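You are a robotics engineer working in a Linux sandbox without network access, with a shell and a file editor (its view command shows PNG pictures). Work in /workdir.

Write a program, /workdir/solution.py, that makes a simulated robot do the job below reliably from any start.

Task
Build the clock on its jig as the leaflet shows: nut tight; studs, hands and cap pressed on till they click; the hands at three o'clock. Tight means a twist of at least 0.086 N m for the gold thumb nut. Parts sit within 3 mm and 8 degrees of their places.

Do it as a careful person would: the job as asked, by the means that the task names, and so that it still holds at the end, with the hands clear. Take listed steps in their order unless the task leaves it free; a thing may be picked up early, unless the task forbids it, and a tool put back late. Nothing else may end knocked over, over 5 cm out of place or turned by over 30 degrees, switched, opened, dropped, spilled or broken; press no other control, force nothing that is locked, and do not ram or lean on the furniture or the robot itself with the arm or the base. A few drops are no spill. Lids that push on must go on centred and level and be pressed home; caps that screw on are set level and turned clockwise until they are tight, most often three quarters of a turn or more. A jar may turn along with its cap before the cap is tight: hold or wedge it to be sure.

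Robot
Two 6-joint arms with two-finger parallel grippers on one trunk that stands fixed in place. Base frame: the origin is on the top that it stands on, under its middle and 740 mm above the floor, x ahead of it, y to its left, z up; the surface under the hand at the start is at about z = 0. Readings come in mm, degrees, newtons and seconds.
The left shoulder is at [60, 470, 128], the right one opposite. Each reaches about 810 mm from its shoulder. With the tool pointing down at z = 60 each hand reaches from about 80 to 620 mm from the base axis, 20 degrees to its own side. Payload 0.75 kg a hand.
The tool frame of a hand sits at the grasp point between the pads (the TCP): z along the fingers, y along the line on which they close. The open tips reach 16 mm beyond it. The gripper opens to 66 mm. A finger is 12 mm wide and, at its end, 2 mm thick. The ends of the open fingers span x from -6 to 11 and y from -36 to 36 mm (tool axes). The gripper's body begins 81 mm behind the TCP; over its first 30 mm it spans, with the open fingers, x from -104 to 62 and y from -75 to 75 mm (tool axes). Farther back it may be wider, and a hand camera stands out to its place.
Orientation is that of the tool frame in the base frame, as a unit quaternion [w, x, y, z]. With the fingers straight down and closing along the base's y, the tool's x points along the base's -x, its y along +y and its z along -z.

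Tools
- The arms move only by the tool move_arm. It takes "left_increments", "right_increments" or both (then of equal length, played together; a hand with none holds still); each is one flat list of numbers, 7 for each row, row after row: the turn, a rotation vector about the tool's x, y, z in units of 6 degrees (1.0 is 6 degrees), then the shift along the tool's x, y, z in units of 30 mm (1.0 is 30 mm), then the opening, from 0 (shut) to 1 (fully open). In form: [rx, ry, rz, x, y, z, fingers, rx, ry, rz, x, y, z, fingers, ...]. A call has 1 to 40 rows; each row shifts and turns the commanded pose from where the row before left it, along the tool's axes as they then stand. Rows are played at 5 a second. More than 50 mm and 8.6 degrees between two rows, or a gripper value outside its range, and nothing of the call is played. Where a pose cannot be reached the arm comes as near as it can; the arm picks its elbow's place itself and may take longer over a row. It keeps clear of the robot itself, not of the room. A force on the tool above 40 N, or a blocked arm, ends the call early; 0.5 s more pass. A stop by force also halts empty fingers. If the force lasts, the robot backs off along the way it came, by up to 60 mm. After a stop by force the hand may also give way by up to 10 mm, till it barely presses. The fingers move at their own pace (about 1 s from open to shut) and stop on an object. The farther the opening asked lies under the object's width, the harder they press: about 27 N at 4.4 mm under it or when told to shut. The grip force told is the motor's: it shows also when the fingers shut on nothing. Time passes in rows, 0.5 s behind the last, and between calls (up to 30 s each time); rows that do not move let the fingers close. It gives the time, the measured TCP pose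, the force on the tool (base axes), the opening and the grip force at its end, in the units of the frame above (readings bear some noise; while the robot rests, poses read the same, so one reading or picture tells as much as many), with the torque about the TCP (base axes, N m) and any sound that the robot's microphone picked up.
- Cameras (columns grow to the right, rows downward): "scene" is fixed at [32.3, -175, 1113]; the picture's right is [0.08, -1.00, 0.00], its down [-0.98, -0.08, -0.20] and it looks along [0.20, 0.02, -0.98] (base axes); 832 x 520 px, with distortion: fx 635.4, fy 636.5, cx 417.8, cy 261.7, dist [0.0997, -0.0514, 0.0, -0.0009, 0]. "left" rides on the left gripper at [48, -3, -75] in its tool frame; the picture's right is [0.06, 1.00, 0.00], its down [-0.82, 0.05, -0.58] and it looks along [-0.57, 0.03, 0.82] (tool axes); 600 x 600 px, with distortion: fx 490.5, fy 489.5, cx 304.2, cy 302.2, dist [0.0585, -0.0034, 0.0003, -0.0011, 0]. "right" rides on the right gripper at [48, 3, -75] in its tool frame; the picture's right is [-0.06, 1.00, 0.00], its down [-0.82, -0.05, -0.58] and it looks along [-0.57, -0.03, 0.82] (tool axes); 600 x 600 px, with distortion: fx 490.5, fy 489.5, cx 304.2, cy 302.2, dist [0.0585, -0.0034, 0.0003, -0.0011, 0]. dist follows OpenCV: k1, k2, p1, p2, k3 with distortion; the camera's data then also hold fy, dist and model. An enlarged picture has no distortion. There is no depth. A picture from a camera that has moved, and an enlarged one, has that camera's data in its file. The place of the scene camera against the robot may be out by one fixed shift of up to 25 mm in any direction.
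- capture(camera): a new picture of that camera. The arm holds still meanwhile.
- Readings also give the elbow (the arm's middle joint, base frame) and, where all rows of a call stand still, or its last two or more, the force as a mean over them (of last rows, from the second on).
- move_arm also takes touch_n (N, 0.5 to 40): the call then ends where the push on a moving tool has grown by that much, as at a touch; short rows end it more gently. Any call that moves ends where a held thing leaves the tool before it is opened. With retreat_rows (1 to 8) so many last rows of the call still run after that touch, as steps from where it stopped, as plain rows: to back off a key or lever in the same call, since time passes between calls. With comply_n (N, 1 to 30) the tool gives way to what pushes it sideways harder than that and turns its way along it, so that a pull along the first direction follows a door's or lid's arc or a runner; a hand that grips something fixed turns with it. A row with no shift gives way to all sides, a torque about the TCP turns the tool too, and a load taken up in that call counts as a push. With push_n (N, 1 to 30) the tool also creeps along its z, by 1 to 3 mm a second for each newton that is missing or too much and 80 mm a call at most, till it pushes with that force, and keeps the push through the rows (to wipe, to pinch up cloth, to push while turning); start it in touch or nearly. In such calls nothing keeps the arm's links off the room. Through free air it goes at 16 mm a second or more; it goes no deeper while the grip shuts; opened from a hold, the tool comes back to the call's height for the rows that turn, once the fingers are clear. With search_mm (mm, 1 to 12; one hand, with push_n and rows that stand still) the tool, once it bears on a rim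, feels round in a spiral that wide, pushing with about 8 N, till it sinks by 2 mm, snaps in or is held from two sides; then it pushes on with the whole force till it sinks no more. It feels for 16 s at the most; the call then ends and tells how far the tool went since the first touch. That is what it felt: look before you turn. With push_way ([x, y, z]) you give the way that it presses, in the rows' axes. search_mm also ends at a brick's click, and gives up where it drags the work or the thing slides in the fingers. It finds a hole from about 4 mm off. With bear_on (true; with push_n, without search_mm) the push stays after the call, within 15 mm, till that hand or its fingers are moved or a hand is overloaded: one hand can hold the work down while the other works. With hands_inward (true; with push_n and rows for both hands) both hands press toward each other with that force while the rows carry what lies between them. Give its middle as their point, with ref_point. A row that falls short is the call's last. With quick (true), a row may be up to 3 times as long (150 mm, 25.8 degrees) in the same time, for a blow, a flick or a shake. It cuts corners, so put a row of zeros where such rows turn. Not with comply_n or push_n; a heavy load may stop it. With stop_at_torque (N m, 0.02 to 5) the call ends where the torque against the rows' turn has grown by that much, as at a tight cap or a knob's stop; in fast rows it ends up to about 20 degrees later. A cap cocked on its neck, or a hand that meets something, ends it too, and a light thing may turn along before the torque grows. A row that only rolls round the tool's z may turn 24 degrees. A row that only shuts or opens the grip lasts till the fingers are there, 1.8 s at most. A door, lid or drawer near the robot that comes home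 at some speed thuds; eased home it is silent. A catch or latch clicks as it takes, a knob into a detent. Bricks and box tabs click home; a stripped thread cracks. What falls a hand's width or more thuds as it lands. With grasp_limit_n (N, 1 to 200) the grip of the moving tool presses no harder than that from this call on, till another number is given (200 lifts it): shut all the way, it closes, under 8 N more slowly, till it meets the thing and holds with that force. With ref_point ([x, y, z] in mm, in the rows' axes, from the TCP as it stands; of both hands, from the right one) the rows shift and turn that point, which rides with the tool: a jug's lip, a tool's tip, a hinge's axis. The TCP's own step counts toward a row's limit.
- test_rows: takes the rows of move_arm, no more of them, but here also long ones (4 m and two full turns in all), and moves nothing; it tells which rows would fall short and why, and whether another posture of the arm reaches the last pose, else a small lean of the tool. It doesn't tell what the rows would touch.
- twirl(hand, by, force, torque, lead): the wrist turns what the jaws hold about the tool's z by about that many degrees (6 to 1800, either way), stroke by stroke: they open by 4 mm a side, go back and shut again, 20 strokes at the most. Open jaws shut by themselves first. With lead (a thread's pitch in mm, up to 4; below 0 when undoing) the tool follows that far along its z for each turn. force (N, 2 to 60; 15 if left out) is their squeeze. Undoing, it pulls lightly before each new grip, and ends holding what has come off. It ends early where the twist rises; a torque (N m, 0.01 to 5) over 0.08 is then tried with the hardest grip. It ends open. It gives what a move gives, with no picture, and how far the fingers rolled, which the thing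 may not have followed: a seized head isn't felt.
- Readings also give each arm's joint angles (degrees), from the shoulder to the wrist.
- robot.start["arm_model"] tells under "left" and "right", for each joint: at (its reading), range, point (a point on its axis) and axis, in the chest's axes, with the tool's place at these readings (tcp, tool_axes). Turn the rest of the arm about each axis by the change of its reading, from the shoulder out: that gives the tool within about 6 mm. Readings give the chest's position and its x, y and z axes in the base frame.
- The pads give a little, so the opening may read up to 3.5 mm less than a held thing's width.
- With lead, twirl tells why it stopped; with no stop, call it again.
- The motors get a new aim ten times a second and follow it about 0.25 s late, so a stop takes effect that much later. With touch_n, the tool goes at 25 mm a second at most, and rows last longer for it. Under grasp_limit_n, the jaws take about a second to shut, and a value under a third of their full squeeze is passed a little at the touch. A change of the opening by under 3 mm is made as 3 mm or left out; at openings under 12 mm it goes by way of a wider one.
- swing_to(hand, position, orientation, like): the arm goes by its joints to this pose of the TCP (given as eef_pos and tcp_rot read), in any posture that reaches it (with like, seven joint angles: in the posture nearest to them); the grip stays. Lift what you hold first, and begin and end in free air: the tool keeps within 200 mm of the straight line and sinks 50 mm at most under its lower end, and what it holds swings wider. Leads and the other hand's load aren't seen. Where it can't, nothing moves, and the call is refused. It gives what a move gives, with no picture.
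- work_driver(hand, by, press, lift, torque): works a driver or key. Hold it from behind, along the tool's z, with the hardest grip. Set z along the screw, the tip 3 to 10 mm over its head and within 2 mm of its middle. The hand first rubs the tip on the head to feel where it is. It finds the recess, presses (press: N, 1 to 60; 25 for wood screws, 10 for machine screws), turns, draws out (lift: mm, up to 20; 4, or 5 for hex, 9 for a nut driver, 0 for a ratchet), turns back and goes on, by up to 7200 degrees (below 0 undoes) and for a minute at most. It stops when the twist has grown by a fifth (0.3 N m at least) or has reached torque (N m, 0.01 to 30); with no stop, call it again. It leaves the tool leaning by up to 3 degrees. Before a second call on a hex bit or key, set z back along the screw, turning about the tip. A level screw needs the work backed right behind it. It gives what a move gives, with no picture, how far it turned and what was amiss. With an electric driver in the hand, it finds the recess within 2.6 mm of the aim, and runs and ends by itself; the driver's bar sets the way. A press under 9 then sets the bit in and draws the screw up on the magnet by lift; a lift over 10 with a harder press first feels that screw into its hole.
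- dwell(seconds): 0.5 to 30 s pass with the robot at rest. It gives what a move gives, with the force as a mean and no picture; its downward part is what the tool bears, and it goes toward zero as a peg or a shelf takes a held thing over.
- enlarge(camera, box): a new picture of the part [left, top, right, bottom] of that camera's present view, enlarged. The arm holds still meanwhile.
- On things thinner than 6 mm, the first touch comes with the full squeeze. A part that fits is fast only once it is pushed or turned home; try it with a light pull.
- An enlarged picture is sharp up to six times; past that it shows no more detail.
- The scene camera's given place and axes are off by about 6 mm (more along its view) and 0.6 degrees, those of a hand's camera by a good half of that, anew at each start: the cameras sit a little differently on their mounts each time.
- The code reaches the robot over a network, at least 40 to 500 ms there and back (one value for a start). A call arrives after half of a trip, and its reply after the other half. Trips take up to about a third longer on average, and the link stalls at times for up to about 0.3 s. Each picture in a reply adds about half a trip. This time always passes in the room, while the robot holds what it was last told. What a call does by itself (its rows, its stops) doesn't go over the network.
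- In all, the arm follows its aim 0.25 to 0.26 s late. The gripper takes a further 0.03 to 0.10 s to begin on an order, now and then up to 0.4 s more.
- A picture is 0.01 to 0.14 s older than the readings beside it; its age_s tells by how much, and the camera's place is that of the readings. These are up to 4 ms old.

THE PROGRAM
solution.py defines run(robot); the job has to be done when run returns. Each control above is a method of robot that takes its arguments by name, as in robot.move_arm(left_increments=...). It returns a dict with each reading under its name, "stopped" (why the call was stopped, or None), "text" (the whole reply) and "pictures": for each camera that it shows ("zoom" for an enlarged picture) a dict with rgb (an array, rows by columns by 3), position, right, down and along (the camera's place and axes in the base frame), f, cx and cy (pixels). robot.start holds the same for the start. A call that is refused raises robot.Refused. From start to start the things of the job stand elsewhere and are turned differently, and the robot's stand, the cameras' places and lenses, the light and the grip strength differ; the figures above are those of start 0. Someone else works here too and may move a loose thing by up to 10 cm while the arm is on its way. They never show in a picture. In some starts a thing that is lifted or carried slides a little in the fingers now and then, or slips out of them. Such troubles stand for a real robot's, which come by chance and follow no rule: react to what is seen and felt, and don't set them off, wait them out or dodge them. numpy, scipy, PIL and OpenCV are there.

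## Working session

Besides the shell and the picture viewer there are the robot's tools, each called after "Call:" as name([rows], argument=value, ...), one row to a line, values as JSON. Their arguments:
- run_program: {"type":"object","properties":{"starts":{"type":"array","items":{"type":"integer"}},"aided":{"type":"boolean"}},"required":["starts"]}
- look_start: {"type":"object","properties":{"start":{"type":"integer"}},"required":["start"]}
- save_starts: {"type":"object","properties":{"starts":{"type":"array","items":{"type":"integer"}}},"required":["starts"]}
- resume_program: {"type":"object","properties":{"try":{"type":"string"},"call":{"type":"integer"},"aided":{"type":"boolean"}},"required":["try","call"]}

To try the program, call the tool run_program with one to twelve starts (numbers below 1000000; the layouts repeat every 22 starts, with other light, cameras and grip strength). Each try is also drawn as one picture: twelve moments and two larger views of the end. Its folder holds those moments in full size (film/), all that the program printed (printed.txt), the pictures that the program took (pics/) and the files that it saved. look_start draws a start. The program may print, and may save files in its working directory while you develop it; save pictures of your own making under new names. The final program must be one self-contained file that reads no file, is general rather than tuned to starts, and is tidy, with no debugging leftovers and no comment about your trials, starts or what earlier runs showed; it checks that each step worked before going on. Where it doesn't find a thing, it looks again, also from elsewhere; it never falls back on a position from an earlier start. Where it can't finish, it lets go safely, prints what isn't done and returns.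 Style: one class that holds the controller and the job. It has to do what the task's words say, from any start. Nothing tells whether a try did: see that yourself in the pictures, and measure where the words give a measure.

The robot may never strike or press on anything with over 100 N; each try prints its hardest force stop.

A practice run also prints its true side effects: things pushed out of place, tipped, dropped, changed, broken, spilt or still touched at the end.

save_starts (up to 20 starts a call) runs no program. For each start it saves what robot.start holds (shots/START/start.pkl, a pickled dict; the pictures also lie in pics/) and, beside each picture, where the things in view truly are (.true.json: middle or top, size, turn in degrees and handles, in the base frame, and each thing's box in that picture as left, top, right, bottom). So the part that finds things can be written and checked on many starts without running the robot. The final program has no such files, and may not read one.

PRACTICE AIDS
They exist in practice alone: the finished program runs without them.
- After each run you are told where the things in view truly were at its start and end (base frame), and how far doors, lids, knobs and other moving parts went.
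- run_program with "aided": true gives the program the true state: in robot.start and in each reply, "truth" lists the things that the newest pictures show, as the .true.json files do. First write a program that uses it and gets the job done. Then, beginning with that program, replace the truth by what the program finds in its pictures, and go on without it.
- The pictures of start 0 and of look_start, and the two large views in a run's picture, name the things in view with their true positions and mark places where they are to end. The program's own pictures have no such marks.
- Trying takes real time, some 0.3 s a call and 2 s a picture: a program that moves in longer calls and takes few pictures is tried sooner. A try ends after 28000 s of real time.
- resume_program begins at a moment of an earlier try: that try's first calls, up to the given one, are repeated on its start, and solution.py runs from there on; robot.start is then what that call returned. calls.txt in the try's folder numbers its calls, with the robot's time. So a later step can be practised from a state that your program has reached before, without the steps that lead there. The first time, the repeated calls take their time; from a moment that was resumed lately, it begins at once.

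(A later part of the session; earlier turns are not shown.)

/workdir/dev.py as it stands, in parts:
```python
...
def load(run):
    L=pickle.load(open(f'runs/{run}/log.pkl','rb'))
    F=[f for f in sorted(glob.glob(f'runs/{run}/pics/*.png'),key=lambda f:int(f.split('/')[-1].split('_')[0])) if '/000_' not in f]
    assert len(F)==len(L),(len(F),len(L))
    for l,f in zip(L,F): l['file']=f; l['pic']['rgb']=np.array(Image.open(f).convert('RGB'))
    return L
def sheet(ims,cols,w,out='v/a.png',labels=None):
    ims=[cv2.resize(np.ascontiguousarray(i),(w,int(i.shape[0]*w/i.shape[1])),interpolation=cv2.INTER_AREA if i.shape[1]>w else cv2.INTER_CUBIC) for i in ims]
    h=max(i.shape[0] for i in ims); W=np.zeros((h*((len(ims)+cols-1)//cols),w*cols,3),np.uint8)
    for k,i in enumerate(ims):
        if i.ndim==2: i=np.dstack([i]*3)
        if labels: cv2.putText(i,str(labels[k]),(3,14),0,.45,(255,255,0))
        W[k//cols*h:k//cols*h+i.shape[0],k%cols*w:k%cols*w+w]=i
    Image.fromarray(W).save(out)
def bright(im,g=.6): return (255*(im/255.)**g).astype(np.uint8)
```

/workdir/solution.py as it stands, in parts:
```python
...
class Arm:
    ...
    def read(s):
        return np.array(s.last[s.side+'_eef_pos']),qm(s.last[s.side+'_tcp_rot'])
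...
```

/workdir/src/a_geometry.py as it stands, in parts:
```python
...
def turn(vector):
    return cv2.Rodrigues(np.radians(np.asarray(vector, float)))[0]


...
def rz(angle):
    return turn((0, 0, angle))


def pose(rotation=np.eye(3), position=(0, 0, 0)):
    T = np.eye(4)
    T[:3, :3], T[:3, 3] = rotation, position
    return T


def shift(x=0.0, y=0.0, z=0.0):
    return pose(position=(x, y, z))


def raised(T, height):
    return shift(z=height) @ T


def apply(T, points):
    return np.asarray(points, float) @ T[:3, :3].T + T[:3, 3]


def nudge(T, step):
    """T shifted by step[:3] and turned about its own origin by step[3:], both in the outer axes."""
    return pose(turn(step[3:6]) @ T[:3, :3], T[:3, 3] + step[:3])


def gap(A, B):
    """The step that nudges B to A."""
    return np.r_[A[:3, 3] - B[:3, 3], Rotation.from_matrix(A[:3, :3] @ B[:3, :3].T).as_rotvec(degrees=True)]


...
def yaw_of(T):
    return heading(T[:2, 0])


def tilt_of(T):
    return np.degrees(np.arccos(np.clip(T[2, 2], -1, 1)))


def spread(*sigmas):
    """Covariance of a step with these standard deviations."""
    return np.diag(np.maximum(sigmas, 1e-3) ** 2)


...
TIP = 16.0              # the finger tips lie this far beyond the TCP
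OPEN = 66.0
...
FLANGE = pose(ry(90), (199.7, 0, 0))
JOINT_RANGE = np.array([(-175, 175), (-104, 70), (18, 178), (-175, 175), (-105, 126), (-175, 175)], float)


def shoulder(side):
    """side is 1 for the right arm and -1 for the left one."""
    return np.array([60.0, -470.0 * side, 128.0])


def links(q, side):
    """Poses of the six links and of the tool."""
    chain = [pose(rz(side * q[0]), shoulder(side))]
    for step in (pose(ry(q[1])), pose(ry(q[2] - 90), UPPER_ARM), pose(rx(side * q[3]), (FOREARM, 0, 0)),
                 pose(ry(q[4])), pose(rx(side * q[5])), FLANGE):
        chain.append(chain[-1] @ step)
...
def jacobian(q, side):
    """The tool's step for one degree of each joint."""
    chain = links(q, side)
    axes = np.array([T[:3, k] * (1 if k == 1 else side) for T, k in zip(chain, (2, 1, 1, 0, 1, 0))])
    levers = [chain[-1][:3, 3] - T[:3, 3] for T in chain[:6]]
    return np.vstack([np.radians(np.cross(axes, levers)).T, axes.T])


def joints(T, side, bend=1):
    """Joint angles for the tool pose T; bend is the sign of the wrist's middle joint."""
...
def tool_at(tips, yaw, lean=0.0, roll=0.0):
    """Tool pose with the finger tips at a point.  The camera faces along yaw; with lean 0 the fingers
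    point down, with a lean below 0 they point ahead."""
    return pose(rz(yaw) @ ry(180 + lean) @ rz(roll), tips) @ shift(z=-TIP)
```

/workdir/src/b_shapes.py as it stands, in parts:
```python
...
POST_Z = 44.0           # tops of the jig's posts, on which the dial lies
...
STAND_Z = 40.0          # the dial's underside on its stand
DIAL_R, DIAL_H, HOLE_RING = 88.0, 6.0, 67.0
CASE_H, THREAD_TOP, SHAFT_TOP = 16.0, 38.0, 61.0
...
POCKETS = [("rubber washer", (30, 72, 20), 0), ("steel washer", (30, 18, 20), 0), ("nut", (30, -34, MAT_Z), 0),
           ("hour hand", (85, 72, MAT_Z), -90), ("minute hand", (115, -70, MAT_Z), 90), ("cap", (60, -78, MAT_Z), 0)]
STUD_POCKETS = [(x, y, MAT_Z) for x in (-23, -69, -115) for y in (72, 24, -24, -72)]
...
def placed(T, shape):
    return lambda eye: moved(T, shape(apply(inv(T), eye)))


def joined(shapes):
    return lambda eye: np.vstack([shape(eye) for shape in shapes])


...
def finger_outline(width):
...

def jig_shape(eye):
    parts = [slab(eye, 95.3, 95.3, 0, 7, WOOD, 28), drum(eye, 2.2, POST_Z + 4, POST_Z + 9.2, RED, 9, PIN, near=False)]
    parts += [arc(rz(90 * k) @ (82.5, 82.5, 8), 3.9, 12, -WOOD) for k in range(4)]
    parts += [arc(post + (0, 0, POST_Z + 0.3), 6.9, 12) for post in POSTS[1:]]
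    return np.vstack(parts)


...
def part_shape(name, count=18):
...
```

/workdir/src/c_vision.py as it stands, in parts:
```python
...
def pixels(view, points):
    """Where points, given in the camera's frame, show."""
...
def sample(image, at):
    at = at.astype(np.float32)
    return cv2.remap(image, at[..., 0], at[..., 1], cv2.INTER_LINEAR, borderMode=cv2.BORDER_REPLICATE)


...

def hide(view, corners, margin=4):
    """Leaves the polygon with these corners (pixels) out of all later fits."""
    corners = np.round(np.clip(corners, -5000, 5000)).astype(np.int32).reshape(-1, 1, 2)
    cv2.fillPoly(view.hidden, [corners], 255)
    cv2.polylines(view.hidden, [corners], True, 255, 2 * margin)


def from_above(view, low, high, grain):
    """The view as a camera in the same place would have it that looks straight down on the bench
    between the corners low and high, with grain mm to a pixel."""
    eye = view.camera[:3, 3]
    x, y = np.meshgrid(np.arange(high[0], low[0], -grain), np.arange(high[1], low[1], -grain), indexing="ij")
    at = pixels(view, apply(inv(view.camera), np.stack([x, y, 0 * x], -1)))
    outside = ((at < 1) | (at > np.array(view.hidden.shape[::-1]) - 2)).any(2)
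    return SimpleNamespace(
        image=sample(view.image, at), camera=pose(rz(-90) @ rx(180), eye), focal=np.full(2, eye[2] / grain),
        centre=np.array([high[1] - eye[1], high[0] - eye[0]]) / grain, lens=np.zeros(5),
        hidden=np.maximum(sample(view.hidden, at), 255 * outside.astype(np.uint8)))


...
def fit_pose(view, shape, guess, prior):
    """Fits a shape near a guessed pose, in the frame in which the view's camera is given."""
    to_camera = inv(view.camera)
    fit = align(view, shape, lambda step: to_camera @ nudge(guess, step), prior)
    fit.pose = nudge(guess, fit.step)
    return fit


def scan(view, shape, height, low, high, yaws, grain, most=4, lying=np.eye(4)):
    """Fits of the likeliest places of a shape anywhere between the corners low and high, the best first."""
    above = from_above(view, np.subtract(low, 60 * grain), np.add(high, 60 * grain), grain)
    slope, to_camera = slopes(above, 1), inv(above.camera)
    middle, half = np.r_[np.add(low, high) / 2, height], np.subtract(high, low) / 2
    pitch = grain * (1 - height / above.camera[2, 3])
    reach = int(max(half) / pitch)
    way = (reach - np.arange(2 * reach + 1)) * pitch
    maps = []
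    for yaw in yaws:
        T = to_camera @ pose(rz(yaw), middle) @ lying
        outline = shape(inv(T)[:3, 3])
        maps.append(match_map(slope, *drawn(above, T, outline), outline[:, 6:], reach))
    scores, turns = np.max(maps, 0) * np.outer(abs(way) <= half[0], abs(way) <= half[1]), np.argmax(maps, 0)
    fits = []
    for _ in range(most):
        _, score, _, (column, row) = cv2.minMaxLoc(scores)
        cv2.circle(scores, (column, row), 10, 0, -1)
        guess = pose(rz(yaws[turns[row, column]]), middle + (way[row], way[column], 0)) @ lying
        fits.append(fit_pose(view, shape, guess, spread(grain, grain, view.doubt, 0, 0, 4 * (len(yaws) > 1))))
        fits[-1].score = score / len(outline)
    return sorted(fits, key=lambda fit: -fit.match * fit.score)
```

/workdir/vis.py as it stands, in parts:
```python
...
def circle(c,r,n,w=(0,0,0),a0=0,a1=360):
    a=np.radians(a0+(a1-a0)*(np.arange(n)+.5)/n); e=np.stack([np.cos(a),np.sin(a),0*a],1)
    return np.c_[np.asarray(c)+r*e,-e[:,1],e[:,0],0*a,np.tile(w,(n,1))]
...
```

```bash
cd /workdir && python3 - <<'E'
s=open('src/a_geometry.py').read()
s=s.replace('''JOINT_RANGE = np.array([(-175, 175), (-104, 70), (18, 178), (-175, 175), (-105, 126), (-175, 175)], float)
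''','''JOINT_RANGE = np.array([(-175, 175), (-104, 70), (18, 178), (-175, 175), (-105, 126), (-175, 175)], float)
FRICTION = np.array([0.33, 0.33, 0.33, 0.1, 0.1, 0.1])      # how far each joint trails its command
PLAY = np.array([0.1, 0.12, 0.3, 0.25, 0.4, 0.3])           # what a joint's reading may be off by after any move

# How unsure the errors of an arm are at first: the joints' zeros, their give under load, the hand's seat
# on the wrist, the foot's place on the bench, and the joints' play.
ARM_DOUBT = np.r_[0.7, 1.2, 1.2, 1.5, 2, 2, 0, 0.5, 0.5, 0.7, 0.8, 0.2, 5, 5, 5, 1, 1, 1.5, 3, 3, 4, 0.4, 0.4, 0, PLAY]

# Balls (x, y, z, radius) that cover the hand behind its fingers: the rail, the camera, the bracket, the body.
HAND = np.array([(0, 68, -80, 9), (0, -68, -80, 9), (0, 68, -92, 9), (0, -68, -92, 9), (0, 35, -87, 16), (0, -35, -87, 16),
                 (54, 12, -80, 16), (54, -12, -80, 16), (54, 0, -100, 22), (-98, 0, -110, 24), (-60, 0, -115, 22),
                 (0, 0, -125, 42), (0, 0, -195, 42)], float)
''')
s=s.rstrip()+'''


def tips_of(T):
    return apply(T, (0, 0, TIP))


def posture(T, side, near=np.zeros(6)):
    """The joint angles for T that roll the forearm least from where it is."""
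    return min((joints(T, side, bend) for bend in (1, -1)), key=lambda q: abs(q[3] - near[3]))


def arm_error(q, side, errors):
    """The step from where the tool is read to where it truly is."""
    zero, give, hand, foot, play = errors.reshape(5, 6)
    base = pose(position=shoulder(side))
    bent = links(q + zero + play + give * jacobian(q, side)[2] / 8, side)[-1]
    return gap(nudge(base, foot) @ inv(base) @ bent @ nudge(np.eye(4), hand), links(q, side)[-1])


def arm_balls(q, side):
    """Middles and radii of balls that cover the hand, the forearm and the top of the upper arm."""
    chain = links(q, side)
    middles = np.vstack([apply(chain[6], HAND[:, :3]), apply(chain[2], [(x, 0, 0) for x in (60, 140, 220)]),
                         apply(chain[1], [(0, 35, 300), (0, -35, 300)])])
    return middles, np.r_[HAND[:, 3], 45, 35, 35, 25, 25]


def from_post(points, middle, radius, top):
    """Distances from an upright cylinder that stands on the bench."""
    out, up = norm(points[:, :2] - middle[:2], axis=1) - radius, points[:, 2] - top
    return np.where((out > 0) & (up > 0), np.hypot(out, up), np.maximum(out, up))


def from_block(points, T, half_x, half_y, top):
    return (abs(apply(inv(T), points)) - (half_x, half_y, top)).max(1)


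'''
open('src/a_geometry.py','w').write(s)

s=open('src/b_shapes.py').read()
s=s.replace('''def jig_shape(eye):''','''def finger_corners(width, side):
    return np.array([(x + slope * back, side * (width / 2 + y + rise * back), TIP - back) for back in (0, 62)
                     for x, slope in ((5.5, 0.198), (-5.5, -0.363)) for y, rise in ((-0.1, 0.102), (1.9, 0.444))])


def jig_shape(eye):''')
open('src/b_shapes.py','w').write(s.rstrip()+'\n\n\n')

s=open('src/c_vision.py').read()
a=s.index('def hide('); b=s.index('def from_above')
s=s[:a]+'''def hide(view, points, margin=5):
    """Leaves the hull of some points, given in the camera's frame, out of all later fits."""
    hull = cv2.convexHull(np.round(np.clip(pixels(view, points), -5000, 5000)).astype(np.int32))
    cv2.fillPoly(view.hidden, [hull], 255)
    cv2.polylines(view.hidden, [hull], True, 255, 2 * margin)


'''+s[b:]
open('src/c_vision.py','w').write(s.rstrip()+'\n\n\n')
E
cat > src/d_control.py <<'E'
# -------------------------------------------------------------------------------------- the job

class Unfinished(Exception):
    """A step of the job could not be done."""


class ClockBuilder:
    """The controller and the job."""

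    def __init__(self, robot):
        self.robot, self.reply = robot, robot.start
        self.right, self.left = self.new_arm("right", 1), self.new_arm("left", -1)
        doubts = {"right": ARM_DOUBT, "left": ARM_DOUBT, "scene": np.array([15, 15, 18, 0.6, 0.6, 0.6]),
                  **{name: np.zeros(6) for name in ("jig", "mat", "dial", "movement")}}
        ends = np.cumsum([len(doubt) for doubt in doubts.values()])
        self.slots = {name: np.arange(end - len(doubt), end) for (name, doubt), end in zip(doubts.items(), ends)}
        self.errors = np.zeros(ends[-1])
        self.covariance = spread(*np.concatenate(list(doubts.values())))
        self.anchors = {}
        self.scene = self.scene_view(robot.start["pictures"]["scene"])
        self.parts = []
        self.stand = None

    def new_arm(self, name, side):
        arm = SimpleNamespace(name=name, side=side, opening=OPEN, slack=np.zeros(6), sag=np.zeros(6), held=None)
        arm.command = self.reading(arm)
        arm.lens = inv(arm.command) @ new_view(self.reply["pictures"][name]).camera
        arm.lens_doubt = spread(3, 3, 3.5, 0.45, 0.45, 0.45)
        return arm

    # ---------------------------------------------------------------------------------- readings

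    def reading(self, arm):
        w, x, y, z = self.reply[arm.name + "_tcp_rot"]
        return pose(Rotation.from_quat((x, y, z, w)).as_matrix(), self.reply[arm.name + "_eef_pos"])

    def angles(self, arm):
        """The joint angles, made finer by the tool's reading."""
        q = np.delete(self.reply[arm.name + "_joint angles"], 2)
        J = jacobian(q, arm.side)
        return q + np.linalg.solve(J.T @ J + np.eye(6), J.T @ gap(self.reading(arm), links(q, arm.side)[-1]))

    def width(self, arm):
        return self.reply[arm.name + "_gripper_width"]

    def tool(self, arm):
        """Where the tool truly is."""
        return nudge(self.reading(arm), arm_error(self.angles(arm), arm.side, self.errors[self.slots[arm.name]]))

    def angles_for(self, arm, T, near=np.zeros(6)):
        """What the joints read when the tool truly is at T."""
        q = posture(T, arm.side, near)
        for _ in range(3):
            q = posture(nudge(T, -arm_error(q, arm.side, self.errors[self.slots[arm.name]])), arm.side, q)
        return q

    # ------------------------------------------------------------------------------------ moving

    def play(self, arm, path, opening=None, free=True, **options):
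        """Leads the joints along a path.  The commands run ahead by what friction and sag hold them back."""
        arm.opening = arm.opening if opening is None else opening
        start = last = self.angles(arm)
        rows = []
        for q in path:
            arm.slack = np.clip(arm.slack + 20 * (q - last), -FRICTION, FRICTION)
            aim, last = links(q + arm.sag + arm.slack, arm.side)[-1], q
            step = gap(aim, arm.command)
            count = int(max(norm(step[:3]) / 49, norm(step[3:]) / 8.5)) + 1
            for _ in range(count):
                axes = arm.command[:3, :3].T
                rows.append(np.r_[axes @ step[3:] / count / 6, axes @ step[:3] / count / 30, arm.opening / OPEN])
                arm.command = nudge(arm.command, step / count)
        stopped = False
        while rows and not stopped:
            self.reply = self.robot.move_arm(**{arm.name + "_increments": np.ravel(rows[:40]).tolist()}, **options)
            stopped, rows = bool(self.reply["stopped"]) or "out of reach" in self.reply["text"], rows[40:]
        q = self.angles(arm)
        if stopped:
            arm.command, arm.slack = self.reading(arm), np.clip(-arm.sag, -FRICTION, FRICTION)
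        elif free:
            J = jacobian(q, arm.side)
            arm.sag = np.linalg.solve(J.T @ J + 0.01 * np.eye(6), J.T @ gap(arm.command, self.reading(arm))) - arm.slack
        self.loosen(arm, q - start)
        return not stopped

    def loosen(self, arm, turned):
        """What is known of the joints' play fades as they turn."""
        slots = self.slots[arm.name][-6:]
        kept = np.exp(-(abs(turned) + 0.2 * abs(turned).max()) / 30)
        self.errors[slots] *= kept
        self.covariance[slots] *= kept[:, None]
        self.covariance[:, slots] *= kept
        self.covariance[slots, slots] += (1 - kept ** 2) * PLAY ** 2

    def straight(self, arm, start, goal, near, pace):
        step = gap(goal, start)
        count = int(max(norm(step[:3]) / pace, norm(step[3:]) / min(pace / 2, 7.5))) + 1
        path = [near]
        for k in range(count):
            path.append(self.angles_for(arm, nudge(start, step * (k + 1) / count), path[-1]))
        return path[1:]

    def move(self, arm, goal, pace=15, **options):
        """Moves in a straight line, by pace mm a row."""
        return self.play(arm, self.straight(arm, self.tool(arm), goal, self.angles(arm), pace), **options)

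    def settle(self, arm, goal, within=0.3, pace=10):
        for _ in range(4):
            off = gap(goal, self.tool(arm))
            if norm(off[:2]) < within and abs(off[2]) < 2 * within and norm(off[3:]) < 1:
                break
            self.move(arm, goal, pace)

    def fingers(self, arm, opening, **options):
        arm.opening = opening
        self.reply = self.robot.move_arm(**{arm.name + "_increments": [0] * 6 + [opening / OPEN]}, **options)
        return self.width(arm)

    def travel(self, arm, goal, height=105, opening=None, pace=40):
        """Goes up till the finger tips are at a height, across by the joints, and down."""
        for _ in range(3):
            start, q = self.tool(arm), self.angles(arm)
            routes = []
            for level in height + np.array([0, 30, 70, 130]):
                up, over = (raised(T, max(level - tips_of(T)[2], 0)) for T in (start, goal))
                first, last = self.angles_for(arm, up, q), self.angles_for(arm, over, posture(goal, arm.side))
                across = self.sweep(arm, first, last, level, pace)
                ends = min(self.room(arm, first), self.room(arm, last), 15)
                routes.append((min(self.room(arm, at) for at in across) - ends, up, across, over))
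                if routes[-1][0] > -3:
                    break
            _, up, across, over = max(routes, key=lambda route: route[0])
            rise = self.straight(arm, start, up, q, 0.7 * pace) if up[2, 3] > start[2, 3] + 1 else []
            if self.play(arm, rise + across + self.straight(arm, over, goal, across[-1], 0.6 * pace), opening):
                return
            height = tips_of(self.tool(arm))[2] + 30
        raise Unfinished("the %s arm was stopped on its way" % arm.name)

    def sweep(self, arm, first, last, level, pace):
        """Rows from one posture to another along which the finger tips stay above a level."""
        fine = np.linspace(first, last, 21)
        tools = [links(q, arm.side)[-1] for q in fine]
        steps = np.array([gap(A, B) for A, B in zip(tools[1:], tools)])
        rows = np.r_[0, np.cumsum(np.max([norm(steps[:, :3], axis=1) / pace, norm(steps[:, 3:], axis=1) / 7.7,
                                          np.full(20, abs(last - first).max() / 20 / 10)], 0))]
        level = min(level, tips_of(tools[0])[2], tips_of(tools[-1])[2])
        path = []
        for share in np.interp(np.linspace(0, rows[-1], int(rows[-1]) + 2)[1:], rows, np.linspace(0, 1, 21)):
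            q = first + share * (last - first)
            q[1] += max(level - tips_of(links(q, arm.side)[-1])[2], 0) / min(jacobian(q, arm.side)[2, 1], -2)
            path.append(q)
        return path

    def room(self, arm, q):
        """The least distance of the arm from the things around it and from the ends of its joints."""
        at, radii = arm_balls(q, arm.side)
        jig, dial, movement = (self.where(name)[:3, 3] for name in ("jig", "dial", "movement"))
        x, y, z = (at - (jig[0], jig[1], 0)).T
        other = self.left if arm is self.right else self.right
        leaflets = np.maximum((158 - x) * 0.85 + z * 0.53, np.minimum(abs(y + 5) - 222, 480 - y))
        distances = [z + 3, y + 402, 380 - x, leaflets, from_block(at, shift(jig[0], jig[1] + 600), 165, 255, 18),
                     from_post(at, np.zeros(2), 22, 2000), from_post(at, np.zeros(2), 50, 70),
                     from_post(at, jig, 88, 54), from_post(at, jig, 4, 86), from_block(at, self.where("jig"), 95, 95, 8),
                     from_block(at, self.where("mat"), 145, 100, 30), from_post(at, self.stand, 36, STAND_Z + 2),
                     from_post(at, shoulder(arm.side), 105, 30), from_post(at, shoulder(arm.side), 70, 170),
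                     from_post(at, shoulder(other.side), 105, 450)]
        if arm.held is None:
            distances += [from_post(at, dial, DIAL_R, POST_Z + DIAL_H - 3), from_post(at, movement, 45, movement[2] + CASE_H),
                          from_post(at, movement, 4, movement[2] + SHAFT_TOP)]
        chain = links(q, arm.side)
        beside = apply(inv(chain[2]), at[:11]) - np.outer(np.clip(apply(inv(chain[2]), at[:11])[:, 0], 0, 260), (1, 0, 0))
        return min((np.min(distances, 0) - radii).min(), (norm(beside, axis=1) - radii[:11] - 25).min(),
                   2 * np.minimum(q - JOINT_RANGE[:, 0], JOINT_RANGE[:, 1] - q).min())

    def ease(self, arm, *tools):
        """How well the arm can take these tool poses; below 0 it can't."""
        postures = [posture(T, arm.side) for T in tools]
        return min(min(self.room(arm, q), 2 * (abs(q[4]) - 8), 25) for q in postures)

    # ------------------------------------------------------------------------------------ seeing

    def where(self, name, errors=None):
        return nudge(self.anchors[name], (self.errors if errors is None else errors)[self.slots[name]])

    def believe(self, name, T, *doubts):
        """Forgets where a thing was, and takes it to be near T."""
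        slots = self.slots[name]
        self.anchors[name], self.errors[slots] = T, 0
        self.covariance[slots], self.covariance[:, slots] = 0, 0
        self.doubt(name, *doubts)

    def doubt(self, name, *doubts):
        self.covariance[np.ix_(self.slots[name], self.slots[name])] += spread(*doubts)

    def mounted(self, picture, source, mount):
        view = new_view(picture)
        given = view.camera
        view.source, view.mount = source, lambda errors: mount(given, errors[self.slots[source]])
        view.camera = view.mount(self.errors)
        return view

    def scene_view(self, picture):
        return self.mounted(picture, "scene", nudge)

    def overlook(self, point=None, radius=0):
        """A picture of the scene camera: all of it, or enlarged around a point."""
        if point is None:
            return self.scene_view(self.robot.capture(camera="scene")["pictures"]["scene"])
        seen = apply(inv(self.scene.mount(self.errors)), point)
        size = np.array(self.scene.hidden.shape[::-1])
        half = size * np.clip(radius * self.scene.focal[0] / seen[2] / size[1], 1 / 12, 1 / 2)
        middle = np.clip(pixels(self.scene, seen), half, size - half)
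        box = [int(round(edge)) for edge in np.r_[middle - half, middle + half]]
        return self.scene_view(self.robot.enlarge(camera="scene", box=box)["pictures"]["zoom"])

    def look(self, arm):
        """A picture of the hand's camera, with the fingers left out."""
        self.reply = {**self.reply, **self.robot.capture(camera=arm.name)}
        reading, q, lens = self.reading(arm), self.angles(arm), arm.lens
        view = self.mounted(self.reply["pictures"][arm.name], arm.name,
                            lambda _, errors: nudge(reading, arm_error(q, arm.side, errors)) @ lens)
        for side in (1, -1):
            hide(view, apply(inv(lens), finger_corners(self.width(arm), side)))
        return view

    def observe(self, view, name, shape, least=0.45):
        """Fits a thing to a view and learns from the fit where it is and how the camera's carrier errs."""
        def seen(errors):
            return inv(view.mount(errors)) @ self.where(name, errors)

        guess, rates = seen(self.errors), np.zeros((6, len(self.errors)))
        for slot in np.r_[self.slots[view.source], self.slots[name]]:
            rates[:, slot] = gap(seen(self.errors + 0.01 * (np.arange(len(self.errors)) == slot)), guess) / 0.01
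        prior = (rates @ self.covariance @ rates.T + spread(0.12, 0.12, 0.12, 0.15, 0.15, 0.1)
                 + 0.003 ** 2 * np.outer(*[np.r_[guess[:3, 3], 0, 0, 0]] * 2))
        fit = align(view, shape, lambda step: nudge(guess, step), prior)
        if fit.match < least or fit.surprise > 7:
            return False
        gain = self.covariance @ rates.T @ inv(prior)
        change = gain @ fit.step
        self.errors += gain @ (gap(nudge(guess, fit.step), seen(self.errors + change)) + rates @ change)
        self.covariance -= gain @ (prior - fit.covariance) @ gain.T
        self.covariance = (self.covariance + self.covariance.T) / 2
        view.camera = view.mount(self.errors)
        return True

    def calibrate(self, arm):
        """Finds where the hand's camera sits from how the fingers show in it."""
        for opening in (OPEN, 14, 36):
            width = self.fingers(arm, opening)
            view = new_view(self.robot.capture(camera=arm.name)["pictures"][arm.name])
            fit = align(view, lambda eye: finger_outline(width), lambda step: inv(nudge(arm.lens, step)), arm.lens_doubt)
            if fit.match > 0.5:
                arm.lens, arm.lens_doubt = nudge(arm.lens, fit.step), fit.covariance + spread(0.1, 0.1, 0.3, 0, 0, 0)

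E
cat > src/e_job.py <<'E'
    # ------------------------------------------------------------------------------------ survey

    def mat_and_parts(self):
        return joined([mat_shape] + [placed(part.pose, part_shape(part.name, 12)) for part in self.parts if part.on == "mat"])

    def search(self, view, name, shape, height, yaws):
        """Finds a thing anywhere on the bench, then looks at it more closely."""
        fit = scan(view, shape, height, (80, -580), (680, 280), yaws, 2, 10)[0]
        if fit.match < 0.45:
            return False
        self.believe(name, pose(fit.pose[:3, :3], (*fit.pose[:2, 3], height)), 30, 30, 0, 0, 0, 4)
        return self.observe(view, name, shape, 0.4)

    def survey(self):
        for name, place, yaw in POCKETS + [("pearl stud", place, 0) for place in STUD_POCKETS]:
            self.parts.append(SimpleNamespace(name=name, on="mat", pose=pose(rz(yaw), place)))
        view = self.scene
        for name, shape, height, yaws, radius in (("dial", dial_shape, STAND_Z, range(0, 360, 5), 100),
                                                  ("jig", jig_shape, 0, range(-12, 13, 2), 125),
                                                  ("mat", self.mat_and_parts(), 0, range(-30, 31, 3), 170)):
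            if not self.search(view, name, shape, height, yaws):
                raise Unfinished("the %s was not found" % name)
            close = self.overlook(self.where(name)[:3, 3], radius)
            self.observe(close, name, shape)
            view.camera = view.mount(self.errors)
        self.sort_studs(close)
        self.stand = self.where("dial")[:3, 3]
        self.find_movement(view)
        for arm in (self.right, self.left):
            self.calibrate(arm)

    def sort_studs(self, view):
        """The four yellowest studs are the gold ones."""
        studs = [part for part in self.parts if part.name == "pearl stud"]
        tops = np.array([apply(inv(view.camera) @ self.where("mat") @ stud.pose, (0, 0, 10)) for stud in studs])
        red, _, blue = sample(cv2.blur(view.image, (9, 9)), pixels(view, tops)[None])[0].T
        for index in np.argsort(blue / (red + 1))[:4]:
            studs[index].name = "gold stud"

    def find_movement(self, view):
        if not self.search(view, "movement", movement_shape, 0, range(0, 360, 10)):
            raise Unfinished("the movement was not found")
        found = self.where("movement")
        close = self.overlook(found[:3, 3], 70)
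        fits = [fit_pose(close, movement_shape, found @ pose(rz(90 * k)), spread(2, 2, 0, 0, 0, 3)) for k in range(4)]
        self.believe("movement", max(fits, key=lambda fit: fit.match).pose, 10, 10, 0, 0, 0, 2)
        self.observe(close, "movement", movement_shape)

    def learn_arm(self, arm, name, shape, views):
        """Looks at a known thing from several sides, which shows the errors of the arm."""
        middle = self.where(name)[:3, 3]
        for yaw, lean, height in views:
            self.travel(arm, tool_at((*middle[:2], height), yaw, lean), opening=OPEN)
            self.observe(self.look(arm), name, shape)

    def build(self):
        self.survey()
        self.learn_arm(self.left, "dial", dial_shape, [(-60, 0, 130), (-150, -25, 110), (10, -30, 110)])
        self.travel(self.left, tool_at((330, 400, 200), 0))
        self.learn_arm(self.right, "dial", dial_shape, [(60, 0, 130), (0, -30, 110)])
        self.learn_arm(self.right, "jig", jig_shape, [(-40, -40, 110), (45, 0, 120)])
        self.learn_arm(self.right, "mat", self.mat_and_parts(), [(20, 0, 110)])


def run(robot):
    ClockBuilder(robot).build()
E
sed -i 's/def scan(view, shape, height, low, high, yaws, grain, most=4/def scan(view, shape, height, low, high, yaws, grain, doubt=0, most=4/; s/view.doubt/doubt/' src/c_vision.py
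cat > src/z_dev.py <<'E'


# ======================================================================= development hooks
import sys, pickle, time, base64, zlib, traceback, inspect
np.set_printoptions(suppress=True, linewidth=220, precision=2)
DEV = SimpleNamespace(calls=0, log=[], fits=[], out=None, job=None)
def say(*a):
    print(DEV.calls, *a, file=DEV.out); DEV.out.flush()
def show(T):
    return '%s y%.1f t%.1f' % (T[:3, 3].round(1), yaw_of(T), tilt_of(T))
class Spy:
    def __init__(s, robot):
        s._r = robot; s.start = robot.start; s.Refused = robot.Refused; s.keep('start', {}, robot.start)
    def keep(s, name, k, r):
        DEV.log.append((name, k, {a: ({c: {d: e for d, e in p.items() if d != 'rgb'} for c, p in b.items()} if a == 'pictures' else b) for a, b in r.items()}))
    def __getattr__(s, name):
        def call(**k):
            r = getattr(s._r, name)(**k); DEV.calls += 1; s.keep(name, k, r)
            extra = [l for l in r['text'].split('\n') if not l.startswith(('time_s', 'left_', 'right_', 'chest', 'right joints', 'left joints', 'hardest', 'stops so far'))]
            if name not in ('capture', 'enlarge') and (extra or r['stopped']): say('   !!', name, r['stopped'], extra)
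            return r
        return call
_align = align
def align(view, shape, locate, prior):
    fit = _align(view, shape, locate, prior); DEV.fit = fit
    DEV.fits.append((getattr(view, 'call', DEV.calls), fit.at.astype(np.float16), fit.on_edge)); return fit
_new_view = new_view
def new_view(p):
    v = _new_view(p); v.call = DEV.calls; return v
def _wrap(name, after):
    f = getattr(ClockBuilder, name)
    def g(self, *a, **k):
        r = f(self, *a, **k); after(self, r, *a, **k); return r
    setattr(ClockBuilder, name, g)
def _obs(self, r, view, name, *a, **k):
    f = DEV.fit; say('see', view.source, name, r, 'm%.2f n%d s%.1f' % (f.match, len(f.at), f.surprise), f.step.round(1), show(self.where(name)))
def _play(self, r, arm, path, *a, **k):
    who = [f.function for f in inspect.stack(0)[2:6] if f.function not in ('g', 'move')][:2]
    e = gap(self.reading(arm), links(path[-1], arm.side)[-1]); T = self.tool(arm)
    say('%.0fs' % self.reply['time_s'], '/'.join(who), arm.name[0], 'n%d' % len(path), 'tips', tips_of(T).round(1), 'err', e[:3].round(1), '%.1f' % norm(e[3:]), 'F', np.round(self.reply[arm.name + '_contact_force']).astype(int), 'w', self.width(arm),
        *(('q', self.angles(arm).round().astype(int), 'sag', arm.sag, 'slack', arm.slack) if VERBOSE else ()))
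    DEV.log[-1][2]['dev'] = dict(side=arm.side, command=arm.command.copy(), slack=arm.slack.copy(), q=self.angles(arm), aim=path[-1], free=k.get('free', True))
_wrap('observe', _obs); _wrap('play', _play)
_wrap('calibrate', lambda self, r, arm: say('lens', arm.name, gap(arm.lens, np.eye(4)), 'm%.2f' % DEV.fit.match, DEV.fit.step))
_wrap('fingers', lambda self, r, arm, o, **k: say('fingers', o, '->', r, self.reply[arm.name + '_gripper_force']))
def mark(self, tag):
    d = {k: v for k, v in self.__dict__.items() if k not in ('robot', 'reply', 'scene')}
    d['scene_pic'] = DEV.scene_pic
    pickle.dump(d, open('state_%s.pkl' % tag, 'wb')); say('MARK', tag, 'cpu %.0f' % time.process_time())
    pickle.dump((DEV.log, DEV.fits), open('log.pkl', 'wb'))
def restore(robot, blob):
    self = ClockBuilder.__new__(ClockBuilder); self.__dict__.update(pickle.loads(zlib.decompress(base64.b64decode(blob))))
    self.robot, self.reply = robot, robot.start; DEV.scene_pic = self.__dict__.pop('scene_pic')
    self.scene = self.scene_view({**DEV.scene_pic, 'rgb': np.zeros((520, 832, 3), np.uint8)})
    return self
def run(robot):
    DEV.out = open('out.txt', 'w'); robot = Spy(robot)
    try:
        if STATE: self = restore(robot, STATE)
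        else:
            DEV.scene_pic = DEV.log[0][2]['pictures']['scene']; self = ClockBuilder(robot)
        DEV.job = self
        main(self); mark(self, 'end')
    except Exception:
        say(traceback.format_exc()); print(traceback.format_exc()[-600:])
    finally:
        pickle.dump((DEV.log, DEV.fits), open('log.pkl', 'wb'))
def main(self): self.build()
STATE = None; VERBOSE = False
E
cat > mk.py <<'E'
import sys,glob,base64,zlib
# mk.py [final] [exp=file] [state=run/tag]
o=dict(a.split('=') if '=' in a else (a,1) for a in sys.argv[1:])
s=''.join(open(f).read() for f in sorted(glob.glob('src/[a-y]_*.py')))
open('lib.py','w').write(s)
if 'final' not in o:
    s+=open('src/z_dev.py').read()
    if 'exp' in o: s+=open(o['exp']).read()
    if 'state' in o:
        r,t=o['state'].split('/'); s+='\nSTATE = %r\n'%base64.b64encode(zlib.compress(open(glob.glob(f'runs/{r}*/state_{t}.pkl')[0],'rb').read())).decode()
compile(s,'s','exec'); open('solution.py','w').write(s)
E
cat > fits.py <<'E'
# fits.py run cols width call[:x0,y0,x1,y1] ... : pictures of these calls with fitted outlines (prefix r: raw)
import sys; from dev import *
run=glob.glob(f'runs/{sys.argv[1]}')[0] if glob.glob(f'runs/{sys.argv[1]}') else glob.glob(f'runs/{sys.argv[1]}*')[0]
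log,fits=pickle.load(open(run+'/log.pkl','rb')); ims=[]; W=int(sys.argv[3])
F=sorted([f for f in glob.glob(run+'/pics/*.png')],key=lambda f:int(f.split('/')[-1].split('_')[0]))
idx=[i for i,l in enumerate(log) if i and l[2].get('pictures')]; files=dict(zip(idx[::-1],F[::-1]))
for a in sys.argv[4:]:
    raw=a[0]=='r'; a=a.lstrip('r'); c=int(a.split(':')[0]); im=bright(np.array(Image.open(files[c]).convert('RGB')),.75)
    b=[int(x) for x in a.split(':')[1].split(',')] if ':' in a else [0,0,im.shape[1],im.shape[0]]
    k=W/(b[2]-b[0]); im=cv2.resize(im[b[1]:b[3],b[0]:b[2]],None,fx=k,fy=k,interpolation=cv2.INTER_CUBIC if k>1 else cv2.INTER_AREA)
    for cc,at,ok in fits:
        if cc==c and not raw:
            for p,g in zip(at.astype(float),ok): cv2.circle(im,tuple(np.round(((p-b[:2]+.5)*k-.5)*8).astype(int)),8,(0,255,0) if g else (255,0,0),-1,cv2.LINE_AA,3)
    ims.append(im)
sheet(ims,int(sys.argv[2]),W,labels=sys.argv[4:])
E
echo "VERBOSE=True" > x1.py; python3 mk.py exp=x1.py
```

```text
(no output)
```

Call:
run_program(starts=[0,8])

```text
start 0: the program ran to its end; ended at 61 s after 33 calls; force stops 0; side effects: none; picture: runs/008_start0/film.png
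truly, at the start (base frame, mm): clock movement middle [436.0, 119.0, 30.0], turned -3.0 degrees; poured dial middle [261.0, -19.0, 43.0], turned -41.0 degrees; rubber washer middle [340.0, -316.0, 22.0], turned 98.0 degrees; steel washer middle [347.0, -369.0, 21.0], turned 98.0 degrees; gold thumb nut middle [354.0, -421.0, 16.0], turned 98.0 degrees; gold stud middle [261.0, -472.0, 14.0], turned 98.0 degrees; gold stud middle [300.0, -418.0, 14.0], turned 98.0 degrees; gold stud middle [203.0, -383.0, 14.0], turned 98.0 degrees; gold stud middle [209.0, -430.0, 14.0], turned 98.0 degrees; pearl stud middle [196.0, -335.0, 14.0], turned 98.0 degrees; pearl stud middle [248.0, -376.0, 14.0], turned 98.0 degrees; pearl stud middle [216.0, -478.0, 14.0], turned 98.0 degrees; pearl stud middle [288.0, -323.0, 14.0], turned 98.0 degrees; pearl stud middle [255.0, -424.0, 14.0], turned 98.0 degrees; pearl stud middle [307.0, -465.0, 14.0], turned 98.0 degrees; pearl stud middle [294.0, -370.0, 14.0], turned 98.0 degrees
truly, at the end (base frame, mm): clock movement middle [436.0, 119.0, 30.0], turned -3.0 degrees; poured dial middle [261.0, -19.0, 43.0], turned -41.0 degrees; rubber washer middle [340.0, -316.0, 22.0], turned 98.0 degrees; steel washer middle [347.0, -369.0, 21.0], turned 98.0 degrees; gold thumb nut middle [354.0, -421.0, 16.0], turned 98.0 degrees; gold stud middle [261.0, -472.0, 14.0], turned 98.0 degrees; gold stud middle [300.0, -418.0, 14.0], turned 98.0 degrees; gold stud middle [203.0, -383.0, 14.0], turned 98.0 degrees; gold stud middle [209.0, -430.0, 14.0], turned 98.0 degrees; pearl stud middle [196.0, -335.0, 14.0], turned 98.0 degrees; pearl stud middle [248.0, -376.0, 14.0], turned 98.0 degrees; pearl stud middle [216.0, -478.0, 14.0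], turned 98.0 degrees; pearl stud middle [288.0, -323.0, 14.0], turned 98.0 degrees; pearl stud middle [255.0, -424.0, 14.0], turned 98.0 degrees; pearl stud middle [307.0, -465.0, 14.0], turned 98.0 degrees; pearl stud middle [294.0, -370.0, 14.0], turned 98.0 degrees

start 8: the program ran to its end; ended at 61 s after 33 calls; force stops 0; side effects: none; picture: runs/008_start8/film.png
truly, at the start (base frame, mm): clock movement middle [407.0, 14.0, 30.0], turned -19.0 degrees; poured dial middle [190.0, 42.0, 43.0], turned -72.0 degrees; rubber washer middle [351.0, -325.0, 22.0], turned 92.0 degrees; steel washer middle [353.0, -379.0, 21.0], turned 92.0 degrees; gold thumb nut middle [355.0, -431.0, 16.0], turned 92.0 degrees; gold stud middle [257.0, -473.0, 14.0], turned 92.0 degrees; gold stud middle [301.0, -423.0, 14.0], turned 92.0 degrees; gold stud middle [208.0, -379.0, 14.0], turned 92.0 degrees; gold stud middle [209.0, -426.0, 14.0], turned 92.0 degrees; pearl stud middle [206.0, -331.0, 14.0], turned 92.0 degrees; pearl stud middle [254.0, -377.0, 14.0], turned 92.0 degrees; pearl stud middle [211.0, -474.0, 14.0], turned 92.0 degrees; pearl stud middle [298.0, -327.0, 14.0], turned 92.0 degrees; pearl stud middle [255.0, -425.0, 14.0], turned 92.0 degrees; pearl stud middle [303.0, -471.0, 14.0], turned 92.0 degrees; pearl stud middle [300.0, -375.0, 14.0], turned 92.0 degrees
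truly, at the end (base frame, mm): clock movement middle [407.0, 14.0, 30.0], turned -19.0 degrees; poured dial middle [190.0, 42.0, 43.0], turned -72.0 degrees; rubber washer middle [351.0, -325.0, 22.0], turned 92.0 degrees; steel washer middle [353.0, -379.0, 21.0], turned 92.0 degrees; gold thumb nut middle [355.0, -431.0, 16.0], turned 92.0 degrees; gold stud middle [257.0, -473.0, 14.0], turned 92.0 degrees; gold stud middle [301.0, -423.0, 14.0], turned 92.0 degrees; gold stud middle [208.0, -379.0, 14.0], turned 92.0 degrees; gold stud middle [209.0, -426.0, 14.0], turned 92.0 degrees; pearl stud middle [206.0, -331.0, 14.0], turned 92.0 degrees; pearl stud middle [254.0, -377.0, 14.0], turned 92.0 degrees; pearl stud middle [211.0, -474.0, 14.0], turned 92.0 degrees; pearl stud middle [298.0, -327.0, 14.0], turned 92.0 degrees; pearl stud middle [255.0, -425.0, 14.0], turned 92.0 degrees; pearl stud middle [303.0, -471.0, 14.0], turned 92.0 degrees; pearl stud middle [300.0, -375.0, 14.0], turned 92.0 degrees
```

```bash
cd /workdir && cut -c1-230 runs/008_start0/out.txt; grep -v fingers runs/008_start8/out.txt | cut -c1-130
```

```text
0 see scene dial True m0.80 n598 s0.5 [-0.1  1.5  8.1  0.   0.  -0. ] [245.1 -19.4  40. ] y49.6 t0.0
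1 see scene dial True m0.94 n598 s2.8 [ 0.5  0.4 -0.7 -0.  -0.2  0.2] [246.1 -21.6  40. ] y49.5 t0.0
1 see scene jig True m0.80 n235 s1.0 [ 0.  -1.1 -3.8  0.   0.1  0. ] [ 282.8 -186.3    0. ] y0.3 t0.0
2 see scene jig True m0.83 n235 s2.1 [ 0.3 -0.2  6.   0.3 -0.1  0.2] [ 281.1 -187.6   -0. ] y0.2 t0.0
2 see scene mat True m0.90 n764 s0.9 [ 0.  -0.4 -2.  -0.   0.1 -0. ] [ 303.8 -392.8    0. ] y7.8 t0.0
3 see scene mat True m0.73 n764 s2.7 [0.2 0.5 0.2 0.  0.1 0.1] [ 303.3 -392.7    0. ] y7.7 t0.0
3 see scene movement True m0.84 n113 s0.4 [1.  1.8 1.1 0.  0.1 0.3] [418.8 106.3  -0. ] y86.7 t0.0
4 see scene movement True m0.81 n113 s2.1 [-1.8 -1.2  8.  -0.  -0.1 -0.1] [418.4 105.   -0. ] y87.1 t0.0
5 fingers 66.0 -> 66.1 0.0
7 fingers 14 -> 13.6 0.0
9 fingers 36 -> 35.7 0.1
10 lens right [ 47.55   3.65 -80.16 -26.72 -28.51  90.66] m0.98 [-0.02  0.07 -0.02  0.01  0.02  0.03]
11 fingers 66.0 -> 66.1 0.1
13 fingers 14 -> 14.2 0.1
15 fingers 36 -> 36.2 0.0
16 lens left [ 47.31  -0.31 -75.25 -28.22 -26.49  83.71] m0.96 [-0.06 -0.1  -0.   -0.03  0.02 -0.03]
17 32s travel/learn_arm l n16 tips [239.1 -16.4 122.8] err [-5.3  3.6 -7.2] 1.2 F [-6 15 -2] w 66.1 q [70 35 55 -1 91 10] sag [-0.72  0.55 -2.35  0.79  0.9  -0.32] slack [ 0.33  0.33 -0.33  0.1  -0.1   0.1 ]
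18 see left dial True m0.95 n461 s1.6 [14.5 10.9  9.6 -0.6  0.4  1.3] [250.6 -22.5  40. ] y49.4 t0.0
19 36s travel/learn_arm l n14 tips [254.6 -20.8 108.5] err [10.  -0.3 -1.4] 0.5 F [ 5 -5  4] w 66.1 q [ 58  36  59  24  84 -95] sag [ 0.09 -0.51 -0.69  1.12  0.41 -0.01] slack [-0.33  0.33  0.33  0.1  -0.1  -0.1 ]
20 see left dial True m0.91 n358 s0.7 [-2.7  0.7 -1.5 -0.1  0.  -0.2] [251.4 -21.4  40. ] y49.4 t0.0
21 42s travel/learn_arm l n24 tips [239.5 -22.3 110.4] err [-4.8 -2.1  0.2] 0.3 F [ 1 -7  1] w 66.1 q [ 81  35  63 -31  84  94] sag [-0.4  -0.93  0.15  0.85 -0.34 -0.28] slack [ 0.33 -0.33  0.33 -0.1  -0.1   0.1 ]
22 see left dial True m0.88 n353 s0.8 [-0.4 -0.8  1.   0.3 -0.  -0.2] [253.1 -20.7  40. ] y49.2 t0.0
23 46s travel/build l n14 tips [332.3 402.4 204. ] err [2.  2.7 4.3] 1.4 F [ 8 -3  2] w 66.1 q [ 13 -15 107  -1  86  13] sag [ 0.52 -0.3   0.37  0.41  0.11  0.16] slack [-0.33 -0.33  0.33  0.1   0.1  -0.1 ]
24 49s travel/learn_arm r n13 tips [251.8 -18.9 125.3] err [-1.4  2.1 -4.7] 1.0 F [ -5 -11  -2] w 65.8 q [67 28 66 -1 86  7] sag [-0.48 -0.97  0.67  0.58 -0.43 -0.26] slack [ 0.33  0.33 -0.33  0.1  -0.1  -0.1 ]
25 see right dial True m0.91 n471 s1.4 [ 4.8 11.6  8.7 -1.7 -0.2  2.5] [253.8 -19.6  40. ] y49.1 t0.0
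26 52s travel/learn_arm r n11 tips [253.4 -23.3 102.6] err [ 0.4 -2.6 -7.6] 1.1 F [ 3 16 -1] w 65.8 q [ 79  23  84 -31  68  91] sag [-0.29 -1.48  0.14  0.39 -0.26  0.04] slack [ 0.33 -0.33  0.33 -0.1  -0.1   0.1 ]
27 see right dial True m0.89 n310 s0.5 [-2.3 -0.6 -0.2  0.4 -0.4 -0.1] [253.7 -19.9  40. ] y49.1 t0.0
28 55s travel/learn_arm r n8 tips [ 290.6 -187.   111.3] err [ 0.5 -0.6  1.4] 0.7 F [ 3 11 -2] w 65.8 q [ 71  12 104 -36  81 125] sag [-0.18 -1.13 -0.01  0.43 -0.09 -0.38] slack [-0.33 -0.33  0.33 -0.1   0.1   0.1 ]
29 see right jig True m0.93 n84 s0.9 [-0.2  0.7  0.2 -0.  -0.2 -0.2] [ 290.7 -186.9    0. ] y-0.1 t0.0
30 59s travel/learn_arm r n14 tips [ 291.8 -188.9  121.4] err [ 1.7 -2.6  1.3] 0.4 F [ 1  2 -4] w 65.8 q [ 50   4 102   1  71   8] sag [ 0.17 -0.82 -0.17  0.63 -0.07 -0.34] slack [-0.33 -0.33 -0.33  0.1  -0.1  -0.1 ]
31 see right jig True m0.85 n123 s0.9 [ 0.3  0.7  0.1 -0.1 -0.2 -0. ] [ 290.8 -186.6    0. ] y-0.1 t0.0
32 61s travel/learn_arm r n7 tips [ 309.4 -390.7  114.8] err [-3.1  2.   4.7] 1.0 F [8 3 0] w 65.8 q [ 17 -15 125   1  67  -1] sag [ 0.02  0.45 -0.43 -0.04 -0.34 -0.08] slack [-0.33 -0.33  0.33  0.1  -0.1  -0.1 ]
33 see right mat True m0.89 n343 s0.9 [ 0.7  0.7  0.1 -0.1  0.2  0.2] [ 312.3 -393.1    0. ] y7.5 t0.0
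33 MARK end cpu 24
0 see scene dial True m0.84 n598 s1.2 [-0.1 -4.8 -6.6 -0.3  0.6 -0.3] [177.   50.6  40. ] y18.0 t0.0
1 see scene dial True m1.00 n598 s2.8 [ 0.3 -0.1 -2.1 -0.   0.2 -0.2] [178.8  51.8  40. ] y17.9 t0.0
1 see scene jig True m0.78 n235 s0.6 [-0.2 -0.4 -2.1  0.1 -0.  -0. ] [ 285.1 -177.4    0. ] y-0.4 t0.0
2 see scene jig True m0.93 n235 s1.7 [ 0.5 -0.1  3.2  0.2  0.2 -0. ] [ 285.5 -176.8   -0. ] y-0.5 t0.0
2 see scene mat True m0.86 n761 s0.5 [-0.3  0.6 -2.2  0.  -0.   0. ] [ 309.  -390.2    0. ] y1.5 t0.0
3 see scene mat True m0.79 n761 s3.3 [ 0.1  0.7 -1.3 -0.  -0.   0. ] [ 308.1 -390.1    0. ] y1.4 t0.0
3 see scene movement True m0.84 n112 s0.7 [-0.   0.8  1.9 -0.  -0.  -0. ] [392.    9.4  -0. ] y-108.9 t0.0
4 see scene movement True m0.86 n106 s4.8 [-1.3  1.3 17.5 -0.1  1.5  1.4] [391.8   9.8  -0. ] y-19.4 t0.0
10 lens right [ 42.66   3.96 -73.63 -26.76 -28.99  90.08] m0.97 [-0.1   0.07  0.25  0.03 -0.01  0.03]
16 lens left [ 43.05  -3.46 -75.92 -27.69 -25.96  83.25] m0.89 [-0.12 -0.03  0.14 -0.    0.02 -0.02]
17 32s travel/learn_arm l n15 tips [175.1  57.2 120.2] err [-3.8  4.3 -9.8] 1.9 F [-3  8 -2] w 66.0 q [75 16 86 -1 80 15] sag [-0.
18 see left dial True m0.98 n450 s3.0 [12.9  5.7  3.4  3.3 -0.1 -2. ] [189.9  48.   40. ] y18.1 t0.0
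19 36s travel/learn_arm l n14 tips [188.2  49.7 114.8] err [ 9.2 -2.3  4.6] 1.4 F [ 2 -2  4] w 66.0 q [ 61  17  89  26  76 -94] sa
20 see left dial True m0.94 n323 s2.0 [-1.   3.1  0.8 -2.4  0.1  0.2] [193.4  47.9  40. ] y18.1 t0.0
21 42s travel/learn_arm l n24 tips [173.3  57.6 103.7] err [-5.3  4.7 -6. ] 1.5 F [ 0  9 -1] w 66.0 q [ 87  19  90 -27  81 105] sa
22 see left dial True m0.90 n372 s1.3 [-1.3  0.9  2.5  0.1  0.3  0.2] [194.7  45.6  40. ] y18.2 t0.0
23 45s travel/build l n13 tips [334.5 400.4 207.3] err [4.2 0.6 7.1] 1.7 F [ 8 -3  2] w 66.0 q [ 13 -14 106   2  90  14] sag [ 0.1
24 49s travel/learn_arm r n13 tips [191.6  45.8 126.2] err [-3.2  0.3 -3.8] 0.6 F [-2 -8  0] w 66.0 q [76 39 48  0 94 16] sag [-0.
25 see right dial True m0.89 n383 s1.4 [-8.3 -3.9 -3.1  1.6  0.4 -2.8] [195.8  45.8  40. ] y18.3 t0.0
26 52s travel/learn_arm r n10 tips [196.3  43.9  99.7] err [  1.6  -1.2 -10.1] 1.3 F [ 2 16 -1] w 66.0 q [ 87  36  64 -30  83  89]
27 see right dial True m0.89 n315 s0.8 [-2.1  2.8  2.4 -0.3 -0.1  0.1] [195.7  45.1  40. ] y18.3 t0.0
28 55s travel/learn_arm r n9 tips [ 306.  -185.5  114.1] err [ 1.8 -1.3  4.1] 1.0 F [ 3 11 -1] w 66.0 q [ 69  12 103 -38  84 118] 
29 see right jig True m0.82 n74 s1.5 [ 1.6  0.5 -1.2  0.1 -0.1 -0.2] [ 305.5 -184.7    0. ] y0.0 t0.0
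30 59s travel/learn_arm r n14 tips [ 304.9 -184.4  120.8] err [ 0.5 -0.3  0.6] 0.5 F [ 1  2 -5] w 66.0 q [ 50   6 100  -1  76   3]
31 see right jig True m0.83 n114 s1.8 [ 1.9 -1.6  0.9  0.2 -0.1 -0.1] [ 305.6 -183.8    0. ] y0.1 t0.0
32 61s travel/learn_arm r n7 tips [ 331.  -394.2  112.2] err [-0.2  2.3  2.2] 1.2 F [8 2 1] w 66.0 q [ 15 -11 122   0  70  -8] sag
33 see right mat True m0.90 n319 s0.8 [-0.8 -1.4 -0.7  0.1  0.  -0.2] [ 329.8 -397.3    0. ] y2.0 t0.0
33 MARK end cpu 25
```

```bash
cd /workdir && python3 fits.py 008_start8 3 520 r4:216,59,616,459 4:216,59,616,459 29 31 33 10
```

```text
(no output)
```

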